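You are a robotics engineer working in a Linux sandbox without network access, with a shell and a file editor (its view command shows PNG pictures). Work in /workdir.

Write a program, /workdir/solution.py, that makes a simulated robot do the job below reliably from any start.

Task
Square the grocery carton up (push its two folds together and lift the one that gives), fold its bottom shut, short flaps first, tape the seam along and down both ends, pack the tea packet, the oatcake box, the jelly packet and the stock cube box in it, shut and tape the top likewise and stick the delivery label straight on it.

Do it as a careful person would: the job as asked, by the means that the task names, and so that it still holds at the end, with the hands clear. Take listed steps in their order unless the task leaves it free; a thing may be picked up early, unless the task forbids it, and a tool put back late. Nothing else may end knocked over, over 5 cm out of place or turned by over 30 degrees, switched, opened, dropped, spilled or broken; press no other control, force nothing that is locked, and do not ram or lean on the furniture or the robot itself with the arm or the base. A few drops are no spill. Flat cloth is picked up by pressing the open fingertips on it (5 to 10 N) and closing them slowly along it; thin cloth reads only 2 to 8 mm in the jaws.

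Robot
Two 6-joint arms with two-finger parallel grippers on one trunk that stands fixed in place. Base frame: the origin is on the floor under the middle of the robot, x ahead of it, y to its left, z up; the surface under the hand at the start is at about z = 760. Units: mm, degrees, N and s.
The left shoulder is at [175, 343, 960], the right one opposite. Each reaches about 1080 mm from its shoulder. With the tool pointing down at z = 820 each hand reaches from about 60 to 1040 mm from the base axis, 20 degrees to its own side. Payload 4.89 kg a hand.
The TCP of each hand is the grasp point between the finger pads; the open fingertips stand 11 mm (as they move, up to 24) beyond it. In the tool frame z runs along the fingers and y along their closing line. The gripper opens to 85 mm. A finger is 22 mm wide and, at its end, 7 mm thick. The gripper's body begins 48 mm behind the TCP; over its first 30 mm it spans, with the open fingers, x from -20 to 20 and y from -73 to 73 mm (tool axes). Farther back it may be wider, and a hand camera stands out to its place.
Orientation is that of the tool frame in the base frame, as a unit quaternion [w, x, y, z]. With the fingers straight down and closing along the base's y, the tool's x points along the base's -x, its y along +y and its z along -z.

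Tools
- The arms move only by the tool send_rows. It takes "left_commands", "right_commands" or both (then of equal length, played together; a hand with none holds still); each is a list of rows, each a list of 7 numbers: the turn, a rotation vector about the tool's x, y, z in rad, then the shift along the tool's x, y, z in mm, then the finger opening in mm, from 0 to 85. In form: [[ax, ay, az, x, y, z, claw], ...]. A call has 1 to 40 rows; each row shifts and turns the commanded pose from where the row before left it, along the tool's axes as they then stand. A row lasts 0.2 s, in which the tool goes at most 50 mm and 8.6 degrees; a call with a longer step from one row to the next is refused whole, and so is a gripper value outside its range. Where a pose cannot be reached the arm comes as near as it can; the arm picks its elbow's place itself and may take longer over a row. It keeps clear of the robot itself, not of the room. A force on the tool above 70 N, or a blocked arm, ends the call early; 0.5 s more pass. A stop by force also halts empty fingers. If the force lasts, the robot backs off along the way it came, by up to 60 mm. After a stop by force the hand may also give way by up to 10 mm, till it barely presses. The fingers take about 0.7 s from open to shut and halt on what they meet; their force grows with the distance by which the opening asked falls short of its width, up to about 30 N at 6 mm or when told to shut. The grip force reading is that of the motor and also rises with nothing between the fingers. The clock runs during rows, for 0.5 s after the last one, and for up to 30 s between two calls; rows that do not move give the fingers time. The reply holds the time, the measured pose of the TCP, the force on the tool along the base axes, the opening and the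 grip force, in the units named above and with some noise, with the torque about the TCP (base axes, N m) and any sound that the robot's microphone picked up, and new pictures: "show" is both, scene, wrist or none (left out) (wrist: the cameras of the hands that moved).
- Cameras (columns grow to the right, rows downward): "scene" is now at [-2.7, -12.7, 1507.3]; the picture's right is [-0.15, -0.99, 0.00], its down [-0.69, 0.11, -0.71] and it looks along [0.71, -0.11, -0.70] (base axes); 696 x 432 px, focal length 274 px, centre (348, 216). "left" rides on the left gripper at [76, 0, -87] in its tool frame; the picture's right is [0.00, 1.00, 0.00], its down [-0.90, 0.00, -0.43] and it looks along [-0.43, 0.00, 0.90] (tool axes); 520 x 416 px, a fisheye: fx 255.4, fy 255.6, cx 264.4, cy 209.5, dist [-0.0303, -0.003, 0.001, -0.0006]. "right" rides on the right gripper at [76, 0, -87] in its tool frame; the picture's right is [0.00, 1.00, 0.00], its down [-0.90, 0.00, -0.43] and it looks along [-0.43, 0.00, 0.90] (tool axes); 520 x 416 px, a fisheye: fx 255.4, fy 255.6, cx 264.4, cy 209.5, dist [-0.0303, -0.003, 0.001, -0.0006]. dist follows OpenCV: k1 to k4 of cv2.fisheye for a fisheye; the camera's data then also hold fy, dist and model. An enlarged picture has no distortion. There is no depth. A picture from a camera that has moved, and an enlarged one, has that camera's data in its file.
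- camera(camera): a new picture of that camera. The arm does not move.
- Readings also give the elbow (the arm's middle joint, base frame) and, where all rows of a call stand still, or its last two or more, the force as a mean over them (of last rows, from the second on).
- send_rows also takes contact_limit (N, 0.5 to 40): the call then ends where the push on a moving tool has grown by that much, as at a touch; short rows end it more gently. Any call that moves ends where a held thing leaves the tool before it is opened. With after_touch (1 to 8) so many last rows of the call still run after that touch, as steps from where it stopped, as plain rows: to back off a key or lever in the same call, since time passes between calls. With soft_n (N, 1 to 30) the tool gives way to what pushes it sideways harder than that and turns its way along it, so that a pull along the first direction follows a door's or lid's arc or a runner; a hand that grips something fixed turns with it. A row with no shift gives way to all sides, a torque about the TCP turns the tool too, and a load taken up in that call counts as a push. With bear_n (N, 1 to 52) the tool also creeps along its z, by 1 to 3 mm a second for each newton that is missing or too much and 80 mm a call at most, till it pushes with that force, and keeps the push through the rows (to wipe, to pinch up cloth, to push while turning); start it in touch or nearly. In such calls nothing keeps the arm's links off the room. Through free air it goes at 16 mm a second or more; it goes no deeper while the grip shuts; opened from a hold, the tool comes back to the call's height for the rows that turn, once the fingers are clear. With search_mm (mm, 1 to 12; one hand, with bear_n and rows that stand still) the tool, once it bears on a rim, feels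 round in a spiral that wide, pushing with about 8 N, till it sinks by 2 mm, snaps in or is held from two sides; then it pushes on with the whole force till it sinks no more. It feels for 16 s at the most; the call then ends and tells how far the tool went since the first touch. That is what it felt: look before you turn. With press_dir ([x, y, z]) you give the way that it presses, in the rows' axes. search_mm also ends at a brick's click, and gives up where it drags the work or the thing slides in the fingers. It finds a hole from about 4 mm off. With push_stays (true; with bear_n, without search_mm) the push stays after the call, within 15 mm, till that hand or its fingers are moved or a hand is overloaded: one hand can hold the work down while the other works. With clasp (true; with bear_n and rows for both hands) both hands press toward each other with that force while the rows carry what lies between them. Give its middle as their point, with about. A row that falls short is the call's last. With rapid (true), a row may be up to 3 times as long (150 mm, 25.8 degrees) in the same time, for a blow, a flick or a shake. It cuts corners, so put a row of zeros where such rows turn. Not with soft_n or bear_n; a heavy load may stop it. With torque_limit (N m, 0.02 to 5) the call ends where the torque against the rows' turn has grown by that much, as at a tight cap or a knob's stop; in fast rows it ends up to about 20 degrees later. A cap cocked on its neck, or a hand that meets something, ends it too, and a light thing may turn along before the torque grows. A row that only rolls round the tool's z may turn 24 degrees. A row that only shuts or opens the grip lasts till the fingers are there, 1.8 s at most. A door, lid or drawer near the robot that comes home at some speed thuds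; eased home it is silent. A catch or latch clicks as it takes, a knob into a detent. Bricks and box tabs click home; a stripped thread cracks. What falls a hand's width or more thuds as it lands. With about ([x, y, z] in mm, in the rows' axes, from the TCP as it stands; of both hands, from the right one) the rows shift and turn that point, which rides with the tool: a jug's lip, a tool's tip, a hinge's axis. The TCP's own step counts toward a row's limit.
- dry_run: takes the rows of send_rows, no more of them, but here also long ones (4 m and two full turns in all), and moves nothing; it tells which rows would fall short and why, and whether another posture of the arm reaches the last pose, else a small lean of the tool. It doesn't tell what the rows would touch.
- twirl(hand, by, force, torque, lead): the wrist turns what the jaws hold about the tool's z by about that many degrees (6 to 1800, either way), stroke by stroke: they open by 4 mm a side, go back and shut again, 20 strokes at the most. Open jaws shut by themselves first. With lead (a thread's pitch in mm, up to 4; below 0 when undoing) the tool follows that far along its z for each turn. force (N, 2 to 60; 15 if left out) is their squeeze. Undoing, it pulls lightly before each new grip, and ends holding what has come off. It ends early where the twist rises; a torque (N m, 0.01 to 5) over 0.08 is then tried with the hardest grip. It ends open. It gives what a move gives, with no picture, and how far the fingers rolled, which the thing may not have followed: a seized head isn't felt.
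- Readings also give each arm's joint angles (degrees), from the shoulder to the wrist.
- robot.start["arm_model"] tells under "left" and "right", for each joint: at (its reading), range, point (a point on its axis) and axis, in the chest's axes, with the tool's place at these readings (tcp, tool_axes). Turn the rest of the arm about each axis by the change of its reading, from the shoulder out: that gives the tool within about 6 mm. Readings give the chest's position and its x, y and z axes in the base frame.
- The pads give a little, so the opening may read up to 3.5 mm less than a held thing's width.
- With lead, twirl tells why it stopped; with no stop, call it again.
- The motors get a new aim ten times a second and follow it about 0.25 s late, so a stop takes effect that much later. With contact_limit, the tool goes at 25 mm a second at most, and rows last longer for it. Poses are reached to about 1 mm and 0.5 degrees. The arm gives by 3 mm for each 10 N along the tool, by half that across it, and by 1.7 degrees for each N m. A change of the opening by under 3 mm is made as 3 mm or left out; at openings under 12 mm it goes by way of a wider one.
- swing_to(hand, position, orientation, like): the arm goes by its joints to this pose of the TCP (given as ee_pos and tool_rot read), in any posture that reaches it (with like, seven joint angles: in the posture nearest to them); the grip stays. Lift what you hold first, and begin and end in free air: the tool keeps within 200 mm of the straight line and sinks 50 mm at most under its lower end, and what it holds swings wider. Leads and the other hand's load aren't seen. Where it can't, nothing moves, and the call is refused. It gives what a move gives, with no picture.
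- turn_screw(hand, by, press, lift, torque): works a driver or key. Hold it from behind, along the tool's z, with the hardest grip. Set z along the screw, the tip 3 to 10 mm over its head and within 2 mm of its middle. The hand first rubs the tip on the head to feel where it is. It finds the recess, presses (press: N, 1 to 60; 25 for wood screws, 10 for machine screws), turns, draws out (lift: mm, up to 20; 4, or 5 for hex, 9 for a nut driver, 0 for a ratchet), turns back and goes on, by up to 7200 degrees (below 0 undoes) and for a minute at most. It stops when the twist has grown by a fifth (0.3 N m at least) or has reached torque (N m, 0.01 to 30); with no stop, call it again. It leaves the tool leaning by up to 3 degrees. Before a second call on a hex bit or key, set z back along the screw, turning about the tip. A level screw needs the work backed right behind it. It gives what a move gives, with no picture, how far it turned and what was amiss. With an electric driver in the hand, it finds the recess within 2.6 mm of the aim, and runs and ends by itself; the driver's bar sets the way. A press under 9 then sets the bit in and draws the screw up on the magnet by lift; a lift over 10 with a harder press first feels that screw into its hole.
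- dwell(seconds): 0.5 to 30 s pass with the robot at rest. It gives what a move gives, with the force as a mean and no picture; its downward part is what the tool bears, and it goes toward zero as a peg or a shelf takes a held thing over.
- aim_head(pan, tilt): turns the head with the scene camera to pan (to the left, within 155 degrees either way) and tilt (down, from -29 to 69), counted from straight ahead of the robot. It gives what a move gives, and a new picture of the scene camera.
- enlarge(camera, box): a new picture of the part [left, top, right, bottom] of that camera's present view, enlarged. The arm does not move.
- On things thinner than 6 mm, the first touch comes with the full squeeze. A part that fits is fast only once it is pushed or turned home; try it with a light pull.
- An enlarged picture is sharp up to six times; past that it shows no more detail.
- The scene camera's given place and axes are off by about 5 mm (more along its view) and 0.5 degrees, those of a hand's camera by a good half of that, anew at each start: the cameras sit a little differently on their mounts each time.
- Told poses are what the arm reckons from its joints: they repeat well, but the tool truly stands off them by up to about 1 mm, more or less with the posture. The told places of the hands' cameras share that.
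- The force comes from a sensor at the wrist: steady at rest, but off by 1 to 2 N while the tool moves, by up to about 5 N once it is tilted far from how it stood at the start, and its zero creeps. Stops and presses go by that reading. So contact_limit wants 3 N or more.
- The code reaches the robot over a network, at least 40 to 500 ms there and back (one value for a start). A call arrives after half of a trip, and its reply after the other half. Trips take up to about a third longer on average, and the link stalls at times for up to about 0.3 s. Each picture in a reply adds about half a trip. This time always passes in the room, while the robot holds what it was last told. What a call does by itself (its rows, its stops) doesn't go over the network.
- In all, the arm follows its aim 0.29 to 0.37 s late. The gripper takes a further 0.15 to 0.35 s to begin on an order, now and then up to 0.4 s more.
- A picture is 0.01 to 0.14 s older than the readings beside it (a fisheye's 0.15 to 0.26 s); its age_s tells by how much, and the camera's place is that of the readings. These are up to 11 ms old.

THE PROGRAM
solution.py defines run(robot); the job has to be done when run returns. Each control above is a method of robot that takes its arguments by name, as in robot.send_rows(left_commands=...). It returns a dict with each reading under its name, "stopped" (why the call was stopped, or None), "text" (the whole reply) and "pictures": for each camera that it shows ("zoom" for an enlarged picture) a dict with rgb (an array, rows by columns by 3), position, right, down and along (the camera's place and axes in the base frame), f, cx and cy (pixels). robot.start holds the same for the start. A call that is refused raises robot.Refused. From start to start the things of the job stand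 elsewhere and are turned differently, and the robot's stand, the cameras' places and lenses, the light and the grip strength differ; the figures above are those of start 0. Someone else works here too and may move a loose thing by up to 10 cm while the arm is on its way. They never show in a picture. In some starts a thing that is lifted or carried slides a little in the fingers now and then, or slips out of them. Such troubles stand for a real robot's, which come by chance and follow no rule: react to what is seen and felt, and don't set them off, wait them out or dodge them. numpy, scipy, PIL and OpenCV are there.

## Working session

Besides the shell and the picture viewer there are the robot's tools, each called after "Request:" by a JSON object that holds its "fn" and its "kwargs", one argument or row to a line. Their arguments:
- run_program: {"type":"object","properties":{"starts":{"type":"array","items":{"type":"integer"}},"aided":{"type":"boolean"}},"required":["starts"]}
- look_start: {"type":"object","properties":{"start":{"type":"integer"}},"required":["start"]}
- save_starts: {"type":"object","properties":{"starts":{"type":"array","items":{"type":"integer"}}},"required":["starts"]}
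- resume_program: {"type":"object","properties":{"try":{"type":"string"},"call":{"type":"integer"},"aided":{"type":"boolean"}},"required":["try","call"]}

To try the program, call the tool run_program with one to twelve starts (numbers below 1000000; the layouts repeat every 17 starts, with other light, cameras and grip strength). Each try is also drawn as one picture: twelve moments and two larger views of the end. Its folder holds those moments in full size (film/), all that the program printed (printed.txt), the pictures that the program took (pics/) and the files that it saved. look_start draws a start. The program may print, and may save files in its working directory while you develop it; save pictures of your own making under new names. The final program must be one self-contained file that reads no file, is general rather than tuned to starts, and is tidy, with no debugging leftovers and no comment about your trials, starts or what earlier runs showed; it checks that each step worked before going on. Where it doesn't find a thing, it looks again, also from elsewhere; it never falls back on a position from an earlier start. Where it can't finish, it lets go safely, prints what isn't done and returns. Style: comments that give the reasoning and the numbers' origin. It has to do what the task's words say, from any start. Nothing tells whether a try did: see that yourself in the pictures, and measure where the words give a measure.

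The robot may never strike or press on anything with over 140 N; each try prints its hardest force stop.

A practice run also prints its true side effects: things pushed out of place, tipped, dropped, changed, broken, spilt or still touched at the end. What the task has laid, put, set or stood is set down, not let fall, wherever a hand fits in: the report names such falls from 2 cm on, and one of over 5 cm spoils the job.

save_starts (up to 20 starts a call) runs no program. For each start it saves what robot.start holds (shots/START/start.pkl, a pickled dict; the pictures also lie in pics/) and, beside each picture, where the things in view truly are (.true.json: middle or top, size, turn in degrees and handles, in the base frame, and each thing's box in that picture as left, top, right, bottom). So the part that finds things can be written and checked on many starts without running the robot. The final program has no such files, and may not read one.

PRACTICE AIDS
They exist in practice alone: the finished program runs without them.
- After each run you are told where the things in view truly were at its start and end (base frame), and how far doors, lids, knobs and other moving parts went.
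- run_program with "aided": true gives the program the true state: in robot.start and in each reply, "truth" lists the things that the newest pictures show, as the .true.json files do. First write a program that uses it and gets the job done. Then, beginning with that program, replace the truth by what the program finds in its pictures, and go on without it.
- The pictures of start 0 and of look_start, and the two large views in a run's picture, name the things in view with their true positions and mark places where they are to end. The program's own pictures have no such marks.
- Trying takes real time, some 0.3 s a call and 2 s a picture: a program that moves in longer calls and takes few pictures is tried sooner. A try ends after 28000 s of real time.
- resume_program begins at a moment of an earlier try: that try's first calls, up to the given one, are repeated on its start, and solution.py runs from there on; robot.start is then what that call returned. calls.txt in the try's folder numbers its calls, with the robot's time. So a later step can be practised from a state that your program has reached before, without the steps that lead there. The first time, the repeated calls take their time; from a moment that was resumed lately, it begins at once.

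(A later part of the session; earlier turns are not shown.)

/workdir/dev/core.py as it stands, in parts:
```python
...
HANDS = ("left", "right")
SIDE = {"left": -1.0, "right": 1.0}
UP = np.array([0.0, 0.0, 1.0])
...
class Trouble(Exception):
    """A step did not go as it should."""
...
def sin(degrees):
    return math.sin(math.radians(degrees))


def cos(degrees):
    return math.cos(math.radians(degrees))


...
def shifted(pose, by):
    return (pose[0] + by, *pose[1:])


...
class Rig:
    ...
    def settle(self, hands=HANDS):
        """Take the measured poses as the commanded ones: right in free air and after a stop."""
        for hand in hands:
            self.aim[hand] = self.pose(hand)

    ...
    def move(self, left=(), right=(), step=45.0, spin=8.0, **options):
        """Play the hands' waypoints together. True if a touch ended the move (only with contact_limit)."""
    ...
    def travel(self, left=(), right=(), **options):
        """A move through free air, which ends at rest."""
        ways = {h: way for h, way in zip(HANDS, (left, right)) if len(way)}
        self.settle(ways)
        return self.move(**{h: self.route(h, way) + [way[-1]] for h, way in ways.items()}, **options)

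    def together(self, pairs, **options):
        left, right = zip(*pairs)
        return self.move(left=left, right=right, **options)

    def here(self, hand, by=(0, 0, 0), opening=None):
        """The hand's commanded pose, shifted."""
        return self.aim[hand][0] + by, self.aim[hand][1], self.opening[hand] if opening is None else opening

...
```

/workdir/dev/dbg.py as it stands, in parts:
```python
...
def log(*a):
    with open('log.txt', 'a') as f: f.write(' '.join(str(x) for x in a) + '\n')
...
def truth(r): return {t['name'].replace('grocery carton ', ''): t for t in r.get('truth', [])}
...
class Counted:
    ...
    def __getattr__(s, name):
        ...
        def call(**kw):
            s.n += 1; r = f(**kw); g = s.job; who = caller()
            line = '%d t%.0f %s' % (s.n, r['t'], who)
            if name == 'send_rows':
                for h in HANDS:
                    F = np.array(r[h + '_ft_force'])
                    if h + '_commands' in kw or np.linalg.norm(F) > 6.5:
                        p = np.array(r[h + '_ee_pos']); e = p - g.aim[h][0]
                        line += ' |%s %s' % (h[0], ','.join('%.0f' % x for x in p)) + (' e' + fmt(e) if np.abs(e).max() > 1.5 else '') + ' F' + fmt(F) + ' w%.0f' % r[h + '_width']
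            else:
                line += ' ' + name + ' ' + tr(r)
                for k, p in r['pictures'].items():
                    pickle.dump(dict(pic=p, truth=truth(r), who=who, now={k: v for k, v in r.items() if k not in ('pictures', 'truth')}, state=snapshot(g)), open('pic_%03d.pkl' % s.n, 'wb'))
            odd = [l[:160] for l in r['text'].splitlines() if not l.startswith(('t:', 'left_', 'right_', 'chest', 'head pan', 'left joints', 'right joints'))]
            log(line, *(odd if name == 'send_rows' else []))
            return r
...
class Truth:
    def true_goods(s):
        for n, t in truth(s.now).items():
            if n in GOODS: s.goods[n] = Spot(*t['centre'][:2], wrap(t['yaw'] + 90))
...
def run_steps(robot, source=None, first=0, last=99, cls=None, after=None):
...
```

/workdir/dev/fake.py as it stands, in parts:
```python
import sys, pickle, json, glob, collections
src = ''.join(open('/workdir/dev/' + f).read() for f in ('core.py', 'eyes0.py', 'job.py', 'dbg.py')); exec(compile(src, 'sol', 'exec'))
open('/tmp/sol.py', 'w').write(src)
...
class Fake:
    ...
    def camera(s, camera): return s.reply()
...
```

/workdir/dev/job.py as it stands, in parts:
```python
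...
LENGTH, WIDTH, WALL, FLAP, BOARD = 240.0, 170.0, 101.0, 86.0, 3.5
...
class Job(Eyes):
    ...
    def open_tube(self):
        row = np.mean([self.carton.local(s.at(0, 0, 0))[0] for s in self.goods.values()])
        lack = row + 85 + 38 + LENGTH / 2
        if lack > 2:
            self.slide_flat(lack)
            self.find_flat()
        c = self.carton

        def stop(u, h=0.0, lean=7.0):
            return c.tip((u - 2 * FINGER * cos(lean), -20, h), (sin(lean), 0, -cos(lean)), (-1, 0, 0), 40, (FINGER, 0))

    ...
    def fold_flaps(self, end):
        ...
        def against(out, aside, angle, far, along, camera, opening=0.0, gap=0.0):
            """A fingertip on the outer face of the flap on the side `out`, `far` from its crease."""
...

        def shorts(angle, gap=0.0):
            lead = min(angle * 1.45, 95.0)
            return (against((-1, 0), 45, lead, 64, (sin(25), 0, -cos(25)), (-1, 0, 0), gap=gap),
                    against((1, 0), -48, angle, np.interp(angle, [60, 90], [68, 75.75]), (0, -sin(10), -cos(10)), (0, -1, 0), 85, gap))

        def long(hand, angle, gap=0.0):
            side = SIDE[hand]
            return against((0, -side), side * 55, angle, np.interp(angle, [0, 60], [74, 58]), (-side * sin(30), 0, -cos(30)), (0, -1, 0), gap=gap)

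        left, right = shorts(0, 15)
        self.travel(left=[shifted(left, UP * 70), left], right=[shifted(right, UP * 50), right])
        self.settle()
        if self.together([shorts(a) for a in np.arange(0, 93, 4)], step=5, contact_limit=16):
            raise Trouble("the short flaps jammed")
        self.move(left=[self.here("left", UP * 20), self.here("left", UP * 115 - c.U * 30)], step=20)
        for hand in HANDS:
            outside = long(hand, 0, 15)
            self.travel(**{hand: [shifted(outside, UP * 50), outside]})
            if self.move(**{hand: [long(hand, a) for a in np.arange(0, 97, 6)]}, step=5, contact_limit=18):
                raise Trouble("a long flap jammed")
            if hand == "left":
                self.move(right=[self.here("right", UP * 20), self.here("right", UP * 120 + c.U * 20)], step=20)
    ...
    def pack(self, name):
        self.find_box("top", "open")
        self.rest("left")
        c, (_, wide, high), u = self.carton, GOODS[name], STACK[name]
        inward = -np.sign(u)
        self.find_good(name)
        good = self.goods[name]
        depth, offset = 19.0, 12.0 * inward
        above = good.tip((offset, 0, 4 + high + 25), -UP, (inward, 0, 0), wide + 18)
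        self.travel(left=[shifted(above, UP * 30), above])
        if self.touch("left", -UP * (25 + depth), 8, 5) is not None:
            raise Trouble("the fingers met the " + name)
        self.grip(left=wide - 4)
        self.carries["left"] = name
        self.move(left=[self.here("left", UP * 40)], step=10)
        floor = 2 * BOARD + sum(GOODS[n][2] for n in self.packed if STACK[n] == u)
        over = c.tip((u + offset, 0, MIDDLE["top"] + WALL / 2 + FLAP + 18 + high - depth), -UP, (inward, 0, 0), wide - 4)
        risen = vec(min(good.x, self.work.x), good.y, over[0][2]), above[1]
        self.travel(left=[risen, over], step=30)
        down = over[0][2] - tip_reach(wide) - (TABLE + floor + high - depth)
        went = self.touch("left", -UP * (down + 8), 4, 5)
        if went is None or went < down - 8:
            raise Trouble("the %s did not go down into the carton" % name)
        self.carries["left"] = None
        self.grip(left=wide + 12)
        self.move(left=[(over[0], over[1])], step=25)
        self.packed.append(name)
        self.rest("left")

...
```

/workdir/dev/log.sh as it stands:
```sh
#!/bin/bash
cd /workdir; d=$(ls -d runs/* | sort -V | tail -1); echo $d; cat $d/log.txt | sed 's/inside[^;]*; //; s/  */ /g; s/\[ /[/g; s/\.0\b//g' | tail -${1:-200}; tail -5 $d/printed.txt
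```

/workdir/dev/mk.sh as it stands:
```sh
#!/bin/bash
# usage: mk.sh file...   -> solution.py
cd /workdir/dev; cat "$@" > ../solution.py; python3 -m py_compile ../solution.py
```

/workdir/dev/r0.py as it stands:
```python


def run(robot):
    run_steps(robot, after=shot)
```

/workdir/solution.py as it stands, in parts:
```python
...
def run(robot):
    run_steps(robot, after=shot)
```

Request:
{"fn": "run_program", "kwargs": {
  "starts": [0],
  "aided": true
}}

```text
start 0: the program ran to its end; ended at 9 s after 4 calls; force stops 0; side effects: none; picture: runs/032_start0/film.png
truly, at the start (base frame, mm): tea packet middle [640.0, 247.0, 784.0], turned -88.0 degrees; grocery carton inside top [706.0, 19.0, 848.0], turned -96.0 degrees; oatcake box middle [719.0, 247.0, 784.0], turned -92.0 degrees; jelly packet middle [798.0, 246.0, 778.0], turned -89.0 degrees; stock cube box middle [877.0, 245.0, 777.0], turned -93.0 degrees; delivery label middle [674.0, -557.0, 835.0], turned -94.0 degrees; grocery carton right bottom flap middle [641.0, -180.0, 765.0], turned to -0.0 degrees (shut 90.0, open 0.0); grocery carton back bottom flap middle [640.0, -145.0, 772.0], turned to 0.0 degrees (shut 90.0, open 0.0); grocery carton back wall middle [734.0, -154.0, 772.0], turned to 178.0 degrees (shut 90.0, open 0.0); red tape gun middle [758.0, -397.0, 789.0], turned -1.0 degrees; grocery carton back top flap middle [827.0, -163.0, 772.0], turned to 0.0 degrees (shut 90.0, open 0.0); label feeder middle [700.0, -559.0, 797.0], turned -94.0 degrees; grocery carton front bottom flap middle [657.0, 24.0, 762.0], turned to 0.0 degrees (shut 90.0, open 0.0); grocery carton left bottom flap middle [664.0, 59.0, 769.0], turned to 0.0 degrees (shut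 90.0, open 0.0); grocery carton left wall middle [754.0, 50.0, 769.0], turned to 2.0 degrees (shut 90.0, open 0.0)
truly, at the end (base frame, mm): grocery carton middle [750.0, 15.0, 762.0], turned -96.0 degrees; tea packet middle [640.0, 247.0, 784.0], turned -88.0 degrees; grocery carton inside top [706.0, 19.0, 848.0], turned -96.0 degrees; oatcake box middle [719.0, 247.0, 784.0], turned -92.0 degrees; jelly packet middle [798.0, 246.0, 778.0], turned -89.0 degrees; stock cube box middle [877.0, 245.0, 777.0], turned -93.0 degrees; delivery label middle [674.0, -557.0, 835.0], turned -94.0 degrees; grocery tray middle [758.0, 246.0, 766.0], turned -90.0 degrees; label feeder middle [700.0, -559.0, 797.0], turned -94.0 degrees; grocery carton left bottom flap middle [664.0, 59.0, 769.0], turned to 0.0 degrees (shut 90.0, open 0.0); red tape gun middle [758.0, -397.0, 789.0], turned -1.0 degrees; grocery carton left wall middle [754.0, 50.0, 769.0], turned to 2.0 degrees (shut 90.0, open 0.0); grocery carton front bottom flap middle [657.0, 24.0, 762.0], turned to 0.0 degrees (shut 90.0, open 0.0); grocery carton right bottom flap middle [641.0, -180.0, 765.0], turned to -0.0 degrees (shut 90.0, open 0.0); grocery carton back bottom flap middle [640.0, -145.0, 772.0], turned to 0.0 degrees (shut 90.0, open 0.0); grocery carton left top flap middle [843.0, 41.0, 769.0], turned to 0.0 degrees (shut 90.0, open 0.0)
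truly, parts that move: grocery carton right bottom flap turns from 90 (shut) to 0 (open) degrees: -0 at the start, -0 to -0 on the way, -0 at the end; grocery carton back bottom flap turns from 90 (shut) to 0 (open) degrees: 0 at the start, 0 to 0 on the way, 0 at the end; grocery carton back wall turns from 90 (shut) to 0 (open) degrees: 178 at the start, 178 to 178 on the way, 178 at the end; grocery carton back top flap turns from 90 (shut) to 0 (open) degrees: 0 at the start, 0 to 0 on the way, 0 at the end; grocery carton front bottom flap turns from 90 (shut) to 0 (open) degrees: 0 at the start, 0 to 0 on the way, 0 at the end; grocery carton left bottom flap turns from 90 (shut) to 0 (open) degrees: 0 at the start, 0 to 0 on the way, 0 at the end; grocery carton left wall turns from 90 (shut) to 0 (open) degrees: 2 at the start, 2 to 2 on the way, 2 at the end; grocery carton left top flap turns from 90 (shut) to 0 (open) degrees: 0 at the start, 0 to 0 on the way, 0 at the end
```

```bash
cd /workdir/dev; ./log.sh
```

```text
runs/032_start0
==== STEP 0 look round from call 0 real 35555
1 t3 survey:353 |l 560,400,1100 F0.3,-0.2,0 w85 |r 561,-401,1100 F-0.1,0,0 w85
2 t9 view:281<find_goods:289 |l 644,308,1051 F0.6,-0.4,0.5 w85
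Traceback (most recent call last):
 File "solution.py", line 289, in find_goods
 self.view("left", vec(720, 280, 800), 350, -20); self.true_goods(); self.rest("left")
 ~~~~~~~~~^^^^^^^^^^^^^^^^^^^^^^^^^^^^^^^^^^^^^^
 File "solution.py", line 282, in view
 return self.picture(hand)
 ~~~~~~~~~~~~^^^^^^
 File "solution.py", line 285, in picture
 self.now = self.robot.camera(camera=hand)
 ~~~~~~~~~~~~~~~~~^^^^^^^^^^^^^
 File "solution.py", line 713, in call
 line = '%d t%.0f %s' % (s.n, r['t'], who)
 ~^^^^^
KeyError: 't'

no shot 't'
```

```bash
cd /workdir/dev; python3 - <<'E'
s=open('eyes0.py').read()
s=s.replace('''        self.now = self.robot.camera(camera=hand)
        return self.now["pictures"][hand]''','''        return self.robot.camera(camera=hand)["pictures"][hand]''')
open('eyes0.py','w').write(s)
s=open('dbg.py').read()
s=s.replace("line = '%d t%.0f %s' % (s.n, r['t'], who)","line = '%d t%.0f %s' % (s.n, r.get('t', 0), who)\n            if r.get('pictures'): s.last = r")
s=s.replace("now={k: v for k, v in r.items() if k not in ('pictures', 'truth')}","now={k: v for k, v in g.now.items() if k not in ('pictures', 'truth')}")
s=s.replace("truth(s.now)","truth(s.robot.last)")
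open('dbg.py','w').write(s)
s=open('job.py').read()
s=s.replace("self.travel(left=[shifted(above, UP * 30), above])","self.travel(left=[shifted(above, UP * 25 - good.V * 25), above])")
s=s.replace('''self.move(left=[self.here("left", UP * 40)], step=10)''','''self.move(left=[self.here("left", UP * 15), self.here("left", UP * 45 - good.V * 10)], step=10)''')
open('job.py','w').write(s)
E
./mk.sh core.py eyes0.py job.py dbg.py r0.py
```

```text
(no output)
```

Request:
{"fn": "run_program", "kwargs": {
  "starts": [0],
  "aided": true
}}

```text
start 0: the program ran to its end; ended at 199 s after 72 calls; force stops 0; side effects: gb right bottom is still touched; gb left bottom is still touched; picture: runs/033_start0/film.png
truly, at the start (base frame, mm): tea packet middle [640.0, 247.0, 784.0], turned -88.0 degrees; grocery carton inside top [706.0, 19.0, 848.0], turned -96.0 degrees; oatcake box middle [719.0, 247.0, 784.0], turned -92.0 degrees; jelly packet middle [798.0, 246.0, 778.0], turned -89.0 degrees; stock cube box middle [877.0, 245.0, 777.0], turned -93.0 degrees; delivery label middle [674.0, -557.0, 835.0], turned -94.0 degrees; grocery carton right bottom flap middle [641.0, -180.0, 765.0], turned to -0.0 degrees (shut 90.0, open 0.0); grocery carton back bottom flap middle [640.0, -145.0, 772.0], turned to 0.0 degrees (shut 90.0, open 0.0); grocery carton back wall middle [734.0, -154.0, 772.0], turned to 178.0 degrees (shut 90.0, open 0.0); red tape gun middle [758.0, -397.0, 789.0], turned -1.0 degrees; grocery carton back top flap middle [827.0, -163.0, 772.0], turned to 0.0 degrees (shut 90.0, open 0.0); label feeder middle [700.0, -559.0, 797.0], turned -94.0 degrees; grocery carton front bottom flap middle [657.0, 24.0, 762.0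], turned to 0.0 degrees (shut 90.0, open 0.0); grocery carton left bottom flap middle [664.0, 59.0, 769.0], turned to 0.0 degrees (shut 90.0, open 0.0); grocery carton left wall middle [754.0, 50.0, 769.0], turned to 2.0 degrees (shut 90.0, open 0.0)
truly, at the end (base frame, mm): grocery carton middle [613.0, -16.0, 896.0], turned -57.0 degrees; tea packet middle [640.0, 250.0, 784.0], turned -89.0 degrees; grocery carton inside top [686.0, 31.0, 941.0], turned -57.0 degrees; oatcake box middle [719.0, 249.0, 784.0], turned -93.0 degrees; jelly packet middle [798.0, 248.0, 778.0], turned -90.0 degrees; stock cube box middle [877.0, 246.0, 777.0], turned -94.0 degrees; delivery label middle [674.0, -557.0, 835.0], turned -94.0 degrees; grocery carton left bottom flap middle [628.0, 55.0, 986.0], turned to 4.3 degrees (shut 90.0, open 0.0); grocery carton front bottom flap middle [612.0, -17.0, 990.0], turned to -2.1 degrees (shut 90.0, open 0.0); grocery carton right bottom flap middle [761.0, -143.0, 986.0], turned to 4.4 degrees (shut 90.0, open 0.0); grocery carton back bottom flap middle [778.0, -70.0, 990.0], turned to -2.1 degrees (shut 90.0, open 0.0); grocery carton left wall middle [630.0, 58.0, 896.0], turned to 37.1 degrees (shut 90.0, open 0.0); grocery carton right wall middle [760.0, -146.0, 896.0], turned to 37.1 degrees (shut 90.0, open 0.0); grocery carton back wall middle [777.0, -71.0, 896.0], turned to 142.9 degrees (shut 90.0, open 0.0); grocery carton left top flap middle [630.0, 58.0, 807.0], turned to 0.0 degrees (shut 90.0, open 0.0); grocery carton front top flap middle [613.0, -17.0, 803.0], turned to -0.2 degrees (shut 90.0, open 0.0)
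truly, parts that move: grocery carton right bottom flap turns from 90 (shut) to 0 (open) degrees: -0 at the start, -0.6 to 4.4 on the way, 4.4 at the end; grocery carton back bottom flap turns from 90 (shut) to 0 (open) degrees: 0 at the start, -2.1 to 0 on the way, -2.1 at the end; grocery carton back wall turns from 90 (shut) to 0 (open) degrees: 178 at the start, 45 to 178 on the way, 142.9 at the end; grocery carton back top flap turns from 90 (shut) to 0 (open) degrees: 0 at the start, 0 to 0 on the way, 0 at the end; grocery carton front bottom flap turns from 90 (shut) to 0 (open) degrees: 0 at the start, -2.1 to 0 on the way, -2.1 at the end; grocery carton left bottom flap turns from 90 (shut) to 0 (open) degrees: 0 at the start, -0.1 to 4.3 on the way, 4.3 at the end; grocery carton left wall turns from 90 (shut) to 0 (open) degrees: 2 at the start, 2 to 135 on the way, 37.1 at the end; grocery carton left top flap turns from 90 (shut) to 0 (open) degrees: 0 at the start, 0 to 0 on the way, 0 at the end
```

```bash
cd /workdir/dev; ./log.sh
```

```text
runs/033_start0
==== STEP 0 look round from call 0 real 35612
1 t3 survey:352 |l 560,400,1100 F0.2,0,0.1 w85 |r 561,-401,1101 F0.1,0,0.1 w85
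2 t9 view:281<find_goods:288 |l 644,307,1051 F0.2,-0.1,0.7 w85
3 t0 view:282<find_goods:288 camera bbf=0 bw=178 fbf=0 in [706, 19, 848] y-96 lbf=0 ltf=0 lw=2
4 t15 rest:349<find_goods:288 |l 559,400,1100 F0.4,0,0.2 w85
5 t20 view:281<find_flat:294 |r 680,-80,1018 F-0.5,-0.6,0.6 w85
6 t0 view:282<find_flat:294 camera bbf=0 btf=0 bw=178 fbf=0 ftf=0 in [706, 19, 848] y-96 lbf=0 ltf=0 lw=2
7 t24 rest:349<find_flat:294 |r 559,-400,1100 F0,-0.1,0.1 w85
8 t0 shot:741 enlarge bbf=0 bw=178 in [706, 19, 848] y-96 rbf=-0
==== STEP 1 open the carton from call 8 real 35636
9 t29 slide_flat:408<open_tube:365 |l 758,86,808 e0.2,1.5,-0.6 F0.1,0,0.1 w60 |r 724,-214,807 e-1.6,-0.1,-1.3 F0,-0.4,0.3 w60
10 t31 touch:264<slide_flat:410 |l 757,85,789 e-0.2,1.3,10.1 F0.4,-0.2,0.9 w60 stopped in row 9 (left hand): the force on the tool changed by as much as was asked; the commanded pose now lies on the row's line, as far along as the tool got
11 t33 touch:264<slide_flat:410 |r 724,-215,792 e0.1,-0.2,13.9 F0,-0.3,1.4 w60 stopped in row 8 (right hand): the force on the tool changed by as much as was asked; the commanded pose now lies on the row's line, as far along as the tool go
12 t36 slide_flat:413<open_tube:365 |l 756,73,799 F0.1,-0.2,-0.8 w60 |r 723,-226,801 F-0.2,-0.3,0.1 w60
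13 t37 slide_flat:414<open_tube:365 |l 756,73,949 F0.2,0.2,-0.7 w60 |r 723,-226,951 F0.6,-0.1,-0.5 w60
14 t42 view:281<find_flat:294 |r 670,-122,1019 F0.1,-0.4,0.9 w85
15 t0 view:282<find_flat:294 camera bbf=0 bw=178 fbf=0 ftf=0 in [705, 10, 848] y-96 lbf=0 ltf=0 lw=2 rbf=-0
16 t47 rest:349<find_flat:294 |r 560,-400,1102 F0,-0.2,-0.2 w85
17 t52 open_tube:376 |l 744,147,813 F0.2,0.2,-0.2 w40 |r 696,-309,814 F-0.9,0.1,1.4 w40
18 t53 open_tube:378 |l 744,146,802 F0.2,0,0.6 w40 |r 696,-308,803 F-0.6,-0.2,1.9 w40
19 t56 touch:264<open_tube:380 |l 744,146,783 e-0.2,-0.5,3.9 F0.4,0.4,1.1 w40 stopped in row 11 (left hand): the force on the tool changed by as much as was asked; the commanded pose now lies on the row's line, as far along as the tool go
20 t59 touch:264<open_tube:380 |r 696,-308,784 e0.1,-0.2,3.2 F0,-0.6,2.4 w40 stopped in row 11 (right hand): the force on the tool changed by as much as was asked; the commanded pose now lies on the row's line, as far along as the tool g
21 t61 touch:264<open_tube:383 |r 698,-293,785 e-1.8,-14.3,0.5 F-0.3,-0.5,1.9 w40 stopped in row 10 (right hand): the force on the tool changed by as much as was asked; the commanded pose now lies on the row's line, as far along as the tool g
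22 t62 open_tube:395 |l 745,151,784 e0.7,4.1,0.3 F2.2,10.3,-0.3 w40 |r 699,-288,785 e0.1,-4.4,0.3 F-1.3,-12.8,1.7 w40
23 t67 open_tube:397 |l 744,140,783 e0.8,3.1,-0.1 F0.7,7.7,0.5 w40 |r 699,-290,840 e0.8,-2.8,-0.5 F-0.9,-6.9,1.4 w40
24 t76 open_tube:397 |l 735,65,785 F0.7,5.1,1.1 w40 |r 709,-183,950 F-0.4,-3.9,2.1 w40
25 t79 open_tube:400 |r 694,-325,908 F-0.4,-0.7,2.5 w40
26 t82 open_tube:401 |r 690,-360,898 F-0.3,0.3,1.9 w40
27 t84 open_tube:402 |l 737,84,985 F0.9,1.1,1.2 w40 |r 689,-370,1018 F0,-0.4,1.6 w40
28 t0 shot:741 enlarge bbf=0 btf=0 bw=144 in [697, -74, 849] y-96 lbf=0 ltf=0 lw=36 rbf=0
==== STEP 2 square the carton from call 28 real 35723
29 t86 view:281<find_lying:298 |r 666,-186,1039 F-0.1,-0.5,0.7 w85
30 t0 view:282<find_lying:298 camera bbf=0 btf=0 bw=144 fbf=-0 in [697, -74, 849] y-96 lbf=0 ltf=0 lw=36 rbf=0
31 t91 rest:349<find_lying:298 |r 562,-400,1100 e1.6,-0.4,-0.1 F0.3,-0.2,0.4 w85
32 t95 overbend:432 |l 564,-80,794 F0.2,-2,1.9 w50 |r 709,-373,864 F-0.4,-0.3,1 w50
33 t96 overbend:433 |l 603,-84,794 F0.6,-2.8,1.5 w50
34 t99 touch:264<overbend:434 |l 603,-84,785 e-0.4,0.5,6.4 F0.6,-2.3,2.3 w50 stopped in row 8 (left hand): the force on the tool changed by as much as was asked; the commanded pose now lies on the row's line, as far along as the tool got
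35 t100 overbend:436 |l 603,-84,785 e-0.1,0,4.6 F-0.5,-1.1,11.1 w50
36 t108 overbend:437 |l 603,-84,785 e0,0,4.6 F-0.1,-2,10.9 w51 |r 736,-124,908 F-0.1,-1.1,0.6 w50
37 t112 overbend:438 |l 604,-84,784 e1.1,-0.1,4.4 F2.9,0.4,11.2 w51 |r 739,-99,891 e-0.3,-2.4,7.9 F-5.1,-10.4,16.1 w51
38 t113 overbend:439 |r 737,-114,900 e20.3,192.2,-5 F-0.4,-0.5,0.3 w49 stopped in row 3 (right hand): the held thing left the tool; the commanded pose is now the measured one
39 t120 overbend:439 |r 717,-307,905 F0.3,0,0.8 w49
40 t122 overbend:440 |l 525,-76,1034 F0.3,-2.1,1.2 w50 |r 713,-346,1065 F0,-0.3,0 w49
41 t0 shot:741 enlarge bbf=0 btf=0 bw=96 fbf=-0 in [699, -69, 849] y-94 lbf=0 rbf=0 rtf=0 rw=84
==== STEP 3 stand it bottom up from call 41 real 35773
42 t125 view:281<find_lying:298 |r 673,-128,1109 F-0.1,-0.5,0.9 w85
43 t0 view:282<find_lying:298 camera bbf=0 btf=0 bw=96 fbf=-0 in [699, -69, 849] y-94 lbf=0 lw=84 rbf=0 rtf=0 rw=84
44 t130 rest:349<find_lying:298 |r 561,-401,1100 F0.4,0.3,0.3 w85
45 t134 stand_bottom_up:475 |l 579,50,871 F-1.1,-3.5,2.4 w44 |r 562,-193,870 F-1.5,-1.9,0.2 w44
46 t137 stand_bottom_up:477 |l 628,47,870 F-1,-3.6,2.2 w44 |r 612,-196,870 F-1.3,-1.6,-0.1 w44
47 t139 grip:259<stand_bottom_up:479 |l 629,47,870 F0.2,-2.9,3.7 w4 |r 612,-196,870 F-1.4,-2.6,0 w4
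48 t141 stand_bottom_up:483 |l 629,49,892 F-0.8,-3.5,1.3 w4 |r 612,-195,891 F-0.7,-2.2,-0.4 w4
49 t142 carry:456<stand_bottom_up:484 |l 629,49,892 F-0.8,-3.9,1.9 w4 |r 612,-194,892 F-0.9,-1.7,-0.3 w4
50 t148 carry:457<stand_bottom_up:484 |l 692,89,1028 F-0.9,0.3,-0.5 w4 |r 692,-156,1027 F0.6,0.1,-0.3 w4
51 t150 carry:458<stand_bottom_up:484 |l 692,88,1021 e-1,-0.4,10.6 F-0.1,0.1,0.1 w4 |r 692,-156,1019 e-1.3,-1,8.6 F0.2,-0.3,-0.5 w4 stopped in row 7 (left hand): the force on the tool changed by as much as was asked; the commanded pose now lies on the row's line, as far along as the tool got
52 t152 grip:259<stand_bottom_up:486 |l 692,88,1020 F-0.1,0.5,0 w40 |r 693,-156,1019 F0.1,0,0.3 w40
53 t153 stand_bottom_up:487 |l 693,88,1075 F0,0.3,-0.2 w40 |r 693,-156,1073 F0.6,-0.2,0.2 w40
54 t155 rest:349<stand_bottom_up:488 |l 559,400,1102 e-1,0,1.6 F0,-0.3,0.2 w85 |r 560,-400,1102 e0.5,-0.2,1.6 F0,0.3,0.6 w85
55 t0 shot:741 enlarge fbf=0 in [671, -33, 941] y-90 lbf=-0 lw=90 rbf=-0 rtf=0 rw=90
==== STEP 4 set it from call 55 real 35816
56 t161 view:281<find_box:303 |l 601,-33,1124 F0.6,-0.4,-0.6 w85
57 t0 view:282<find_box:303 camera bbf=0 bw=90 fbf=0 ftf=0 in [671, -33, 941] y-90 lbf=-0 ltf=0 lw=90 rbf=-0 rw=90
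58 t166 clasp_and_carry:509<bring_to_work:522 |l 669,123,904 F1.3,0.7,2.3 w70 |r 669,-189,904 F-0.6,-0.2,2.4 w70
59 t169 clasp_and_carry:511<bring_to_work:522 |l 669,108,904 e0,8.2,-0.1 F0.7,1.3,2.4 w70 |r 669,-174,904 e-0.1,-8.2,0.3 F-0.3,-1.3,2 w70 stopped in row 10 (right hand): the force on the tool changed by as much as was asked; the commanded pose now lies on the row's line, as far along as the tool g
60 t170 clasp_and_carry:515<bring_to_work:522 |l 670,108,904 e0.7,2.2,-0.3 F0.7,6.5,1.8 w70 |r 669,-174,904 e0.3,-2.3,0.2 F-0.5,-6.2,3.9 w70
61 t171 carry:456<clasp_and_carry:516 |l 669,108,915 e0,2.3,-1 F0.7,6.8,1.4 w70 |r 669,-174,916 e0,-2.3,-0.5 F-0.3,-6.2,1.7 w70
62 t174 carry:457<clasp_and_carry:516 |l 628,85,913 e-0.8,2,-1.1 F-2.7,5.5,1.8 w71 |r 762,-163,914 e2.1,-1.7,0.2 F2.8,-6.2,1.8 w70
63 t176 carry:458<clasp_and_carry:516 |l 629,85,904 e-0.5,1.3,7.6 F-0.1,2.5,2.3 w70 |r 761,-164,904 e2,-2.8,8.3 F0.8,-2.2,1.5 w70 stopped in row 7 (left hand): the force on the tool changed by as much as was asked; the commanded pose now lies on the row's line, as far along as the tool got
64 t178 clasp_and_carry:518<bring_to_work:522 |l 623,96,904 e0.9,-1.6,0 F1.3,-0.6,1.7 w70 |r 768,-177,904 F-0.6,0,2.2 w70
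65 t179 clasp_and_carry:519<bring_to_work:522 |l 561,109,1050 F0.7,-1,0.9 w70 |r 742,-232,1050 F-0.6,-0.4,1.8 w70
66 t0 shot:741 enlarge bbf=0 bw=91 fbf=0 in [696, -38, 941] y-61 lbf=-0 ltf=0 lw=89 rbf=-0 rtf=0 rw=89
==== STEP 5 fold the bottom flaps from call 66 real 35845
67 t183 rest:349<find_box:302 |l 559,400,1100 F-0.5,0.1,0.3 w85 |r 561,-400,1101 F-0.1,0,0.2 w85
68 t188 view:281<find_box:303 |l 632,-72,1123 F0,-0.4,0.5 w85
69 t0 view:282<find_box:303 camera bbf=0 bw=91 fbf=0 ftf=0 in [696, -38, 941] y-61 lbf=-0 ltf=0 lw=89 rbf=-0 rw=89
70 t193 fold_flaps:555 |l 658,123,1028 F0.8,-0.2,2 w0 |r 702,-144,1020 F0.5,-0.1,-0.3 w85
71 t199 fold_flaps:557 |l 697,52,1004 e-5.2,9.4,37.7 F1.5,1.2,2.3 w0 |r 673,-91,1008 e13,-21.8,28.8 F0.3,-1.1,-0.2 w85 stopped in row 27 (left hand): the force on the tool changed by as much as was asked; the commanded pose now lies on the row's line, as far along as the tool go
Traceback (most recent call last):
 File "solution.py", line 774, in run_steps
 try: step()
 ~~~~^^
 File "solution.py", line 334, in <lambda>
 ("fold the bottom flaps", lambda: self.fold_flaps("bottom")),
 ~~~~~~~~~~~~~~~^^^^^^^^^^
 File "solution.py", line 558, in fold_flaps
 raise Trouble("the short flaps jammed")
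<run_path>.Trouble: the short flaps jammed

72 t0 shot:741 enlarge bbf=-2 bw=143 fbf=-2 ftf=-0 in [686, 31, 941] y-57 lbf=4 ltf=0 lw=37 rbf=4 rw=37
```

```bash
cd /workdir/dev; python3 - <<'E'
s=open('job.py').read()
s=s.replace('''        def shorts(angle, gap=0.0):
            lead = min(angle * 1.45, 95.0)
''','''        def crease(angle, gap=0.0):
            return [against((s, 0), 0, angle, 66, (-s * sin(20), 0, -cos(20)), (s, 0, 0), 60, gap) for s in (-1, 1)]

        def shorts(angle, gap=0.0):
            lead = np.interp(angle, [35, 65], [35, 95])
''')
s=s.replace('''        left, right = shorts(0, 15)
        self.travel(left=[shifted(left, UP * 70), left], right=[shifted(right, UP * 50), right])
        self.settle()
        if self.together([shorts(a) for a in np.arange(0, 93, 4)], step=5, contact_limit=16):
''','''        left, right = crease(0, 15)
        self.travel(left=[shifted(left, UP * 60), left], right=[shifted(right, UP * 60), right])
        self.settle()
        deepest = {"bottom": 116, "top": 98}[end]
        if self.together([crease(a) for a in [*np.linspace(0, deepest, 26), deepest]], step=6, contact_limit=16):
            raise Trouble("the short flaps jammed")
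        self.together([crease(a) for a in np.linspace(deepest, 35, 9)], step=12)
        self.together([[self.here(h, UP * 75 + SIDE[h] * c.U * 15) for h in HANDS]])
        left, right = shorts(35)
        self.travel(left=[shifted(left, UP * 60), left], right=[shifted(right, UP * 60), right])
        self.settle()
        if self.together([shorts(a) for a in np.linspace(35, 92, 20)], step=5, contact_limit=16):
''')
s=s.replace('lack = row + 85 + 38 + LENGTH / 2','lack = row + 85 + 44 + LENGTH / 2')
open('job.py','w').write(s)
s=open('dbg.py').read()
s=s.replace("odd = [l[:160] for l","odd = [l.replace('the force on the tool changed by as much as was asked', 'TOUCH').split('; the commanded')[0][:160] for l")
open('dbg.py','w').write(s)
E
cat > res.sh <<'E'
#!/bin/bash
# usage: res.sh RUN first [last]  -> builds solution.py for resuming, prints the call number
cd /workdir/dev; src=$(basename $(ls -d ../runs/$1_*)); printf "\n\ndef run(robot):\n    run_steps(robot, '%s', %s, %s, after=shot)\n" $src $2 ${3:-99} > /tmp/r.py
./mk.sh core.py ${EYES:-eyes0.py} job.py dbg.py /tmp/r.py; echo $src; grep "STEP $2 " ../runs/$src/log.txt
E
chmod +x res.sh; python3 fake.py 0 7 | grep -v "open_tube\|gun"; ./res.sh 033 5
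```

```text
0 calls 234 rows 3352 work (696.2, -38.1, 28.0 deg)
7 calls 227 rows 3269 work (743.9, -54.2, 28.0 deg)
fold_flaps:568<<module>:107                arms                   22 knuckle-knuckle [0, 7]
fold_flaps:574<<module>:107                arms                   25 knuckle-w3 [0, 7]
pack:673<<module>:107                      left elbow             25  [7]
touch:264<pack:674                         left elbow             25  [7]
pack:678<<module>:107                      left elbow             27  [7]
033_start0
==== STEP 5 fold the bottom flaps from call 66 real 35845
```

Request:
{"fn": "resume_program", "kwargs": {
  "try": "033_start0",
  "call": 66,
  "aided": true
}}

```text
start 0: the program ran to its end; ended at 420 s after 76 calls; force stops 0; side effects: gb right is still touched; gb left is still touched; picture: runs/034_start0/film.png
truly, at the start (base frame, mm): tea packet middle [640.0, 247.0, 784.0], turned -88.0 degrees; grocery carton inside top [706.0, 19.0, 848.0], turned -96.0 degrees; oatcake box middle [719.0, 247.0, 784.0], turned -92.0 degrees; jelly packet middle [798.0, 246.0, 778.0], turned -89.0 degrees; stock cube box middle [877.0, 245.0, 777.0], turned -93.0 degrees; delivery label middle [674.0, -557.0, 835.0], turned -94.0 degrees; grocery carton right bottom flap middle [641.0, -180.0, 765.0], turned to -0.0 degrees (shut 90.0, open 0.0); grocery carton back bottom flap middle [640.0, -145.0, 772.0], turned to 0.0 degrees (shut 90.0, open 0.0); grocery carton back wall middle [734.0, -154.0, 772.0], turned to 178.0 degrees (shut 90.0, open 0.0); red tape gun middle [758.0, -397.0, 789.0], turned -1.0 degrees; grocery carton back top flap middle [827.0, -163.0, 772.0], turned to 0.0 degrees (shut 90.0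, open 0.0); label feeder middle [700.0, -559.0, 797.0], turned -94.0 degrees; grocery carton front bottom flap middle [657.0, 24.0, 762.0], turned to 0.0 degrees (shut 90.0, open 0.0); grocery carton left bottom flap middle [664.0, 59.0, 769.0], turned to 0.0 degrees (shut 90.0, open 0.0); grocery carton left wall middle [754.0, 50.0, 769.0], turned to 2.0 degrees (shut 90.0, open 0.0)
truly, at the end (base frame, mm): grocery carton middle [648.0, -29.0, 935.0], turned -90.0 degrees; tea packet middle [640.0, 250.0, 784.0], turned -89.0 degrees; oatcake box middle [719.0, 249.0, 784.0], turned -93.0 degrees; jelly packet middle [798.0, 248.0, 778.0], turned -90.0 degrees; stock cube box middle [877.0, 246.0, 777.0], turned -94.0 degrees; delivery label middle [674.0, -557.0, 835.0], turned -94.0 degrees; grocery carton right wall middle [649.0, -154.0, 848.0], turned to 87.9 degrees (shut 90.0, open 0.0); grocery carton left wall middle [648.0, 90.0, 848.0], turned to 87.9 degrees (shut 90.0, open 0.0); grocery carton left bottom flap middle [717.0, 53.0, 850.0], turned to 58.8 degrees (shut 90.0, open 0.0); grocery carton right bottom flap middle [726.0, -123.0, 848.0], turned to 45.5 degrees (shut 90.0, open 0.0); grocery carton right top flap middle [559.0, -154.0, 849.0], turned to 0.3 degrees (shut 90.0, open 0.0); grocery carton left top flap middle [558.0, 90.0, 848.0], turned to 0.0 degrees (shut 90.0, open 0.0); grocery carton back wall middle [648.0, -35.0, 762.0], turned to 92.1 degrees (shut 90.0, open 0.0); grocery carton back bottom flap middle [742.0, -35.0, 763.0], turned to 1.1 degrees (shut 90.0, open 0.0); grocery tray middle [759.0, 248.0, 766.0], turned -91.0 degrees; grocery carton back top flap middle [554.0, -35.0, 762.0], turned to 0.7 degrees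 (shut 90.0, open 0.0)
truly, parts that move: grocery carton right bottom flap turns from 90 (shut) to 0 (open) degrees: -0 at the start, -0.6 to 113.1 on the way, 45.5 at the end; grocery carton back bottom flap turns from 90 (shut) to 0 (open) degrees: 0 at the start, -5.5 to 2.1 on the way, 1.1 at the end; grocery carton back wall turns from 90 (shut) to 0 (open) degrees: 178 at the start, 45 to 178 on the way, 92.1 at the end; grocery carton back top flap turns from 90 (shut) to 0 (open) degrees: 0 at the start, -2.1 to 1.7 on the way, 0.7 at the end; grocery carton front bottom flap turns from 90 (shut) to 0 (open) degrees: 0 at the start, 0 to 0.3 on the way, 0.2 at the end; grocery carton left bottom flap turns from 90 (shut) to 0 (open) degrees: 0 at the start, -0.1 to 116.6 on the way, 58.8 at the end; grocery carton left wall turns from 90 (shut) to 0 (open) degrees: 2 at the start, 2 to 135 on the way, 87.9 at the end; grocery carton left top flap turns from 90 (shut) to 0 (open) degrees: 0 at the start, 0 to 0 on the way, 0 at the end
```

```bash
cd /workdir/dev; ./log.sh
```

```text
runs/034_start0
==== STEP 5 fold the bottom flaps from call 66 real 36264
67 t183 rest:349<find_box:302 |l 559,400,1100 F-0.8,0.2,0.2 w85 |r 561,-400,1101 F0.1,0,0.4 w85
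68 t188 view:281<find_box:303 |l 633,-72,1124 F-0.2,-0.4,0.4 w85
69 t0 view:282<find_box:303 camera bbf=0 bw=91 fbf=0 ftf=0 in [696, -38, 941] y-61 lbf=-0 ltf=0 lw=89 rbf=-0 rw=89
70 t193 fold_flaps:558 |l 621,98,1027 F0.5,0,1.3 w60 |r 771,-174,1027 F0.1,0,1.1 w60
71 t202 fold_flaps:561 |l 664,18,941 F0.3,0.2,5.7 w61 |r 728,-94,941 F0.2,-0.1,4.8 w60
72 t205 fold_flaps:563 |l 649,47,1019 F0.6,-0.2,1.2 w60 |r 743,-123,1019 F0.1,0.1,1 w60
73 t206 fold_flaps:564 |l 642,60,1094 F0.7,-0.1,1.2 w60 |r 751,-136,1094 F0.3,0,1.3 w60
74 t210 fold_flaps:566 |l 686,72,1021 F0.9,0.2,1.7 w0 |r 675,-96,1012 F0.2,-0.2,-0.4 w85
75 t217 fold_flaps:568 |l 702,43,968 e-0.5,0.3,1.6 F-0.3,0,4.6 w0 |r 656,-60,955 F-0.2,0.2,1.5 w85
76 t218 fold_flaps:570 |l 688,69,1082 F1,0.5,1.3 w0
77 t223 fold_flaps:573 |l 763,76,1041 F0.8,-0.2,1.8 w0
78 t230 fold_flaps:574 |l 688,35,968 F2.6,2.2,4 w0
79 t232 fold_flaps:577 |r 665,-78,1074 F0.8,0.3,-0.1 w85
80 t235 fold_flaps:573 |r 628,-152,1042 F0.2,0.2,1.7 w0
81 t242 fold_flaps:574 |r 704,-111,968 F-0.3,1,3 w0
82 t245 fold_flaps:578 |l 720,52,1031 F1,0,2 w0 |r 671,-129,1031 F0.2,0.3,1.2 w0
83 t246 fold_flaps:579 |l 682,122,1091 F1.4,-0.3,1.8 w0 |r 710,-198,1091 F-0.4,0.3,1 w0
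84 t0 shot:752 enlarge bbf=1 bw=92 fbf=-0 ftf=1 in [648, -72, 941] y-45 lbf=61 lw=88 rbf=59 rtf=0 rw=88
==== STEP 6 tape the bottom from call 84 real 36366
85 t248 rest:349<find_box:302 |l 560,400,1100 F0.1,0,0.1 w85 |r 560,-400,1100 F-0.3,0.2,0.5 w85
86 t253 view:281<find_box:303 |l 634,-72,1066 e0.2,0.7,-2 F-0.1,-0.3,0 w85
87 t0 view:282<find_box:303 camera bbf=1 btf=-1 bw=92 fbf=-0 ftf=1 in [648, -72, 941] y-45 lbf=61 lw=88 rbf=59 rw=88
88 t258 rest:349<tape:622 |l 560,400,1099 e0.1,-0.1,-1.7 F-0.1,-0.1,0.3 w85
89 t264 view:281<find_gun:306 |r 666,-400,991 F-0.4,-0.6,1 w85
90 t0 view:282<find_gun:306 camera bbf=1 fbf=-0 ftf=1 in [648, -72, 941] y-45 lbf=61 rbf=59 rtf=0 rw=88
91 t266 take_gun:594<tape:623 |r 722,-415,840 F-0.1,-0.1,0.5 w50
92 t269 take_gun:596<tape:623 |r 723,-415,793 F-0.2,0,0.6 w50
93 t271 grip:259<take_gun:598 |r 722,-415,793 F-0.7,0.8,0.5 w22
94 t273 take_gun:605<tape:623 |r 722,-415,823 F0.4,-0.5,-3.5 w22
95 t275 take_gun:606<tape:623 |r 722,-416,1093 F0.3,-0.1,-4 w22
96 t283 tape:633 |r 836,-267,1026 F-1.5,-1.4,-2.3 w22
97 t0 measure_gun:309<tape:634 camera bbf=1 bw=92 fbf=-0 in [648, -72, 941] y-45 lbf=61 rbf=59 rtf=0 rw=88
gun in hand: delta 0.6 handle [-59.1 0.5 4.1]
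98 t287 tape:635 |l 590,-14,1035 e0,-0.1,1.6 F0.9,-0.4,2.1 w66
99 t291 tape:636 |l 590,-15,962 e-0.1,-0.7,2.8 F1.3,-1.4,5.4 w66
100 t293 tape:638 |r 826,-257,1026 F0.5,-3.6,-2.2 w22
101 t296 tape:639 |r 826,-256,1078 F0,-3,-3.1 w22
102 t304 tape:641 |r 756,-185,1139 F-1.6,-1.6,-2.3 w22
103 t306 tape:642 |r 747,-177,1136 e1.2,-0.4,2.2 F0,-2.6,5.7 w22
104 t310 tape:643 |r 676,-105,1133 F-1.7,-1.3,-2.6 w22
105 t312 tape:644 |l 548,28,1020 F1.1,-0.7,1.1 w66
106 t316 tape:647 |l 561,400,1161 F-0.4,-0.1,-0.5 w85
107 t320 tape:648 |r 591,-18,1134 e1.8,1.1,-0.2 F-1.3,-1.6,-2.2 w22
108 t324 tape:649 |r 483,89,1091 e2.1,0.9,-0.8 F-1.4,-1.5,-2.3 w22
109 t329 tape:650 |l 636,54,990 F0.5,1.4,3.3 w0
110 t331 tape:651 |l 636,54,965 F0.5,0.8,3.3 w0
111 t334 tape:653 |r 467,107,1080 e2.5,1.5,-0.9 F-1.7,-1.7,-2.3 w22
112 t335 tape:654 |r 468,103,1075 e1.8,0.3,-0.2 F-1.6,-1.5,-1.7 w22
113 t338 tape:655 |r 468,104,1026 e1.8,1,-0.7 F-7.1,-0.1,4.4 w22
114 t342 tape:656 |r 385,187,1035 e2,0.7,-2.5 F-1.6,-1.8,-2.9 w22
115 t344 tape:657 |l 636,54,990 e-0.9,-0.6,1.8 F0.8,1.5,3 w0 |r 438,134,1036 e2.3,1.1,-1.3 F-2,-0.6,-1.9 w22
116 t349 tape:658 |l 562,400,1162 e1.6,-0.4,1.3 F0.1,0,0.3 w85
117 t354 tape:659 |r 855,-286,1172 F-1.4,-1.2,-2.6 w22
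118 t360 return_gun:610<tape:660 |r 724,-415,1094 F-0.1,-0.4,-4.1 w22
119 t0 measure_gun:309<return_gun:611 camera bbf=-2 bw=92 fbf=0 in [693, -94, 941] y-75 lbf=59 rbf=45 rtf=0 rw=88
gun in hand: delta 3.2 handle [-55.6 -0.2 0.3]
120 t363 return_gun:612<tape:660 |r 722,-414,811 e2.4,0.6,-1.2 F0,-0.7,-3.8 w22
121 t366 touch:264<return_gun:613 |r 722,-415,793 e2.7,-0,10.3 F0.6,-0.3,-2.3 w22 stopped in row 13 (right hand): TOUCH
122 t368 grip:259<return_gun:616 |r 723,-415,792 F-0.4,-0.3,0.6 w50
123 t370 return_gun:617<tape:660 |r 724,-413,1043 e2,2.1,0.4 F0.2,-0.3,-0.2 w50
124 t0 shot:752 enlarge bbf=-2 bw=92 fbf=0 ftf=-1 in [693, -94, 941] y-75 rbf=45 rtf=0 rw=88
==== STEP 7 turn it upright from call 124 real 36584
125 t376 rest:349<find_box:302 |l 560,400,1100 F0.2,0.1,-0.2 w85 |r 560,-400,1100 F0.4,-0.4,0.4 w85
126 t381 view:281<find_box:303 |l 597,-123,1047 F-0.2,-0.8,0.2 w85
127 t0 view:282<find_box:303 camera bbf=-2 bw=92 fbf=0 ftf=-1 in [693, -94, 941] y-75 lbf=59 lw=88 rbf=45 rtf=0 rw=88
128 t387 clasp_and_carry:509<turn_upright:526 |l 644,55,898 F-0.1,-3.4,3.3 w70 |r 725,-247,897 F-1.2,-1.4,2.2 w70
129 t390 clasp_and_carry:511<turn_upright:526 |l 649,41,898 e-1.7,8.4,0.7 F-0.5,-2.6,3.1 w70 |r 722,-233,897 e2.5,-8.5,-0.3 F-1.3,-2.7,1.7 w70 stopped in row 10 (right hand): TOUCH
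130 t391 clasp_and_carry:515<turn_upright:526 |l 649,40,898 e-0.5,1.7,-0.1 F-1.7,2.4,3.2 w70 |r 722,-232,898 e0.4,-1.8,-0.1 F0.4,-7.2,2.6 w71
131 t393 carry:456<clasp_and_carry:516 |l 648,40,919 F-2.3,3,1.8 w70 |r 721,-233,919 e0.1,-2.1,-0.7 F0.5,-7.3,2 w71
132 t398 carry:457<clasp_and_carry:516 |l 673,108,867 F0,6.6,1.3 w70 |r 673,-174,866 e-0.2,-2.1,-0.6 F0.7,-6,0.8 w71
133 t400 carry:458<clasp_and_carry:516 |l 672,108,855 e-0.4,1.6,6.6 F0.3,4,1.5 w70 |r 673,-174,855 e0.2,-2.2,6.1 F0.2,-3.3,0.8 w70 stopped in row 7 (right hand): TOUCH
134 t401 clasp_and_carry:518<turn_upright:526 |l 672,121,855 e-0.1,-2.1,0.2 F0.7,1.1,1.4 w70 |r 673,-187,855 e-0.1,2.1,0.6 F-0.1,-0.1,1.3 w70
135 t403 clasp_and_carry:519<turn_upright:526 |l 622,159,1050 F0.9,-0.9,2 w70 |r 622,-226,1050 F-0.7,-0.7,1.3 w70
136 t407 clasp_and_carry:509<turn_upright:527 |l 662,122,851 F-0.1,-2.1,4 w70 |r 663,-189,850 F-1.8,-2,2.1 w70
137 t410 clasp_and_carry:511<turn_upright:527 |l 663,108,851 e-0.1,8,0.4 F0.5,-1.4,3.8 w70 |r 663,-174,850 e-0.5,-8.4,-0.1 F-1.4,-2.7,2.1 w70 stopped in row 10 (left hand): TOUCH
138 t411 clasp_and_carry:515<turn_upright:527 |l 663,108,850 e-0.3,2.3,0.1 F0.8,4.4,6.3 w70 |r 663,-174,850 e-0.1,-2.1,-0 F-1.4,-9.1,1.8 w70
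139 t413 carry:456<clasp_and_carry:516 |l 663,108,872 e0.1,2,-0.4 F0.4,4.1,3.1 w70 |r 663,-174,872 e-0,-2.5,0.1 F-1.2,-8.5,1.2 w70
140 t418 carry:457<clasp_and_carry:516 |l 673,108,830 e0.1,2,-0.6 F0.3,6.6,1.8 w70 |r 674,-174,831 e1,-2,0.3 F-0.2,-5.5,1.1 w70
141 t420 carry:458<clasp_and_carry:516 |l 673,107,812 e0.4,1.8,0.2 F0.2,6.3,3.2 w70 |r 673,-174,813 e0.1,-2.2,0.6 F0,-4.9,2.9 w71
Traceback (most recent call last):
 File "solution.py", line 785, in run_steps
 try: step()
 ~~~~^^
 File "solution.py", line 527, in turn_upright
 self.clasp_and_carry((self.near, FLANK), (self.near, MIDDLE["top"]), 90)
 ~~~~~~~~~~~~~~~~~~~~^^^^^^^^^^^^^^^^^^^^^^^^^^^^^^^^^^^^^^^^^^^^^^^^^^^^
 File "solution.py", line 516, in clasp_and_carry
 self.carry(lambda at, axes: clasp(at, axes, reach), start, goal, tip)
 ~~~~~~~~~~^^^^^^^^^^^^^^^^^^^^^^^^^^^^^^^^^^^^^^^^^^^^^^^^^^^^^^^^^^^
 File "solution.py", line 459, in carry
 raise Trouble("the carton did not come to stand on the table")
<run_path>.Trouble: the carton did not come to stand on the table

142 t0 shot:752 enlarge bbf=1 bw=92 in [693, -29, 849] y-90 lbf=59 ltf=0 lw=88 rbf=46 rtf=0 rw=88
```

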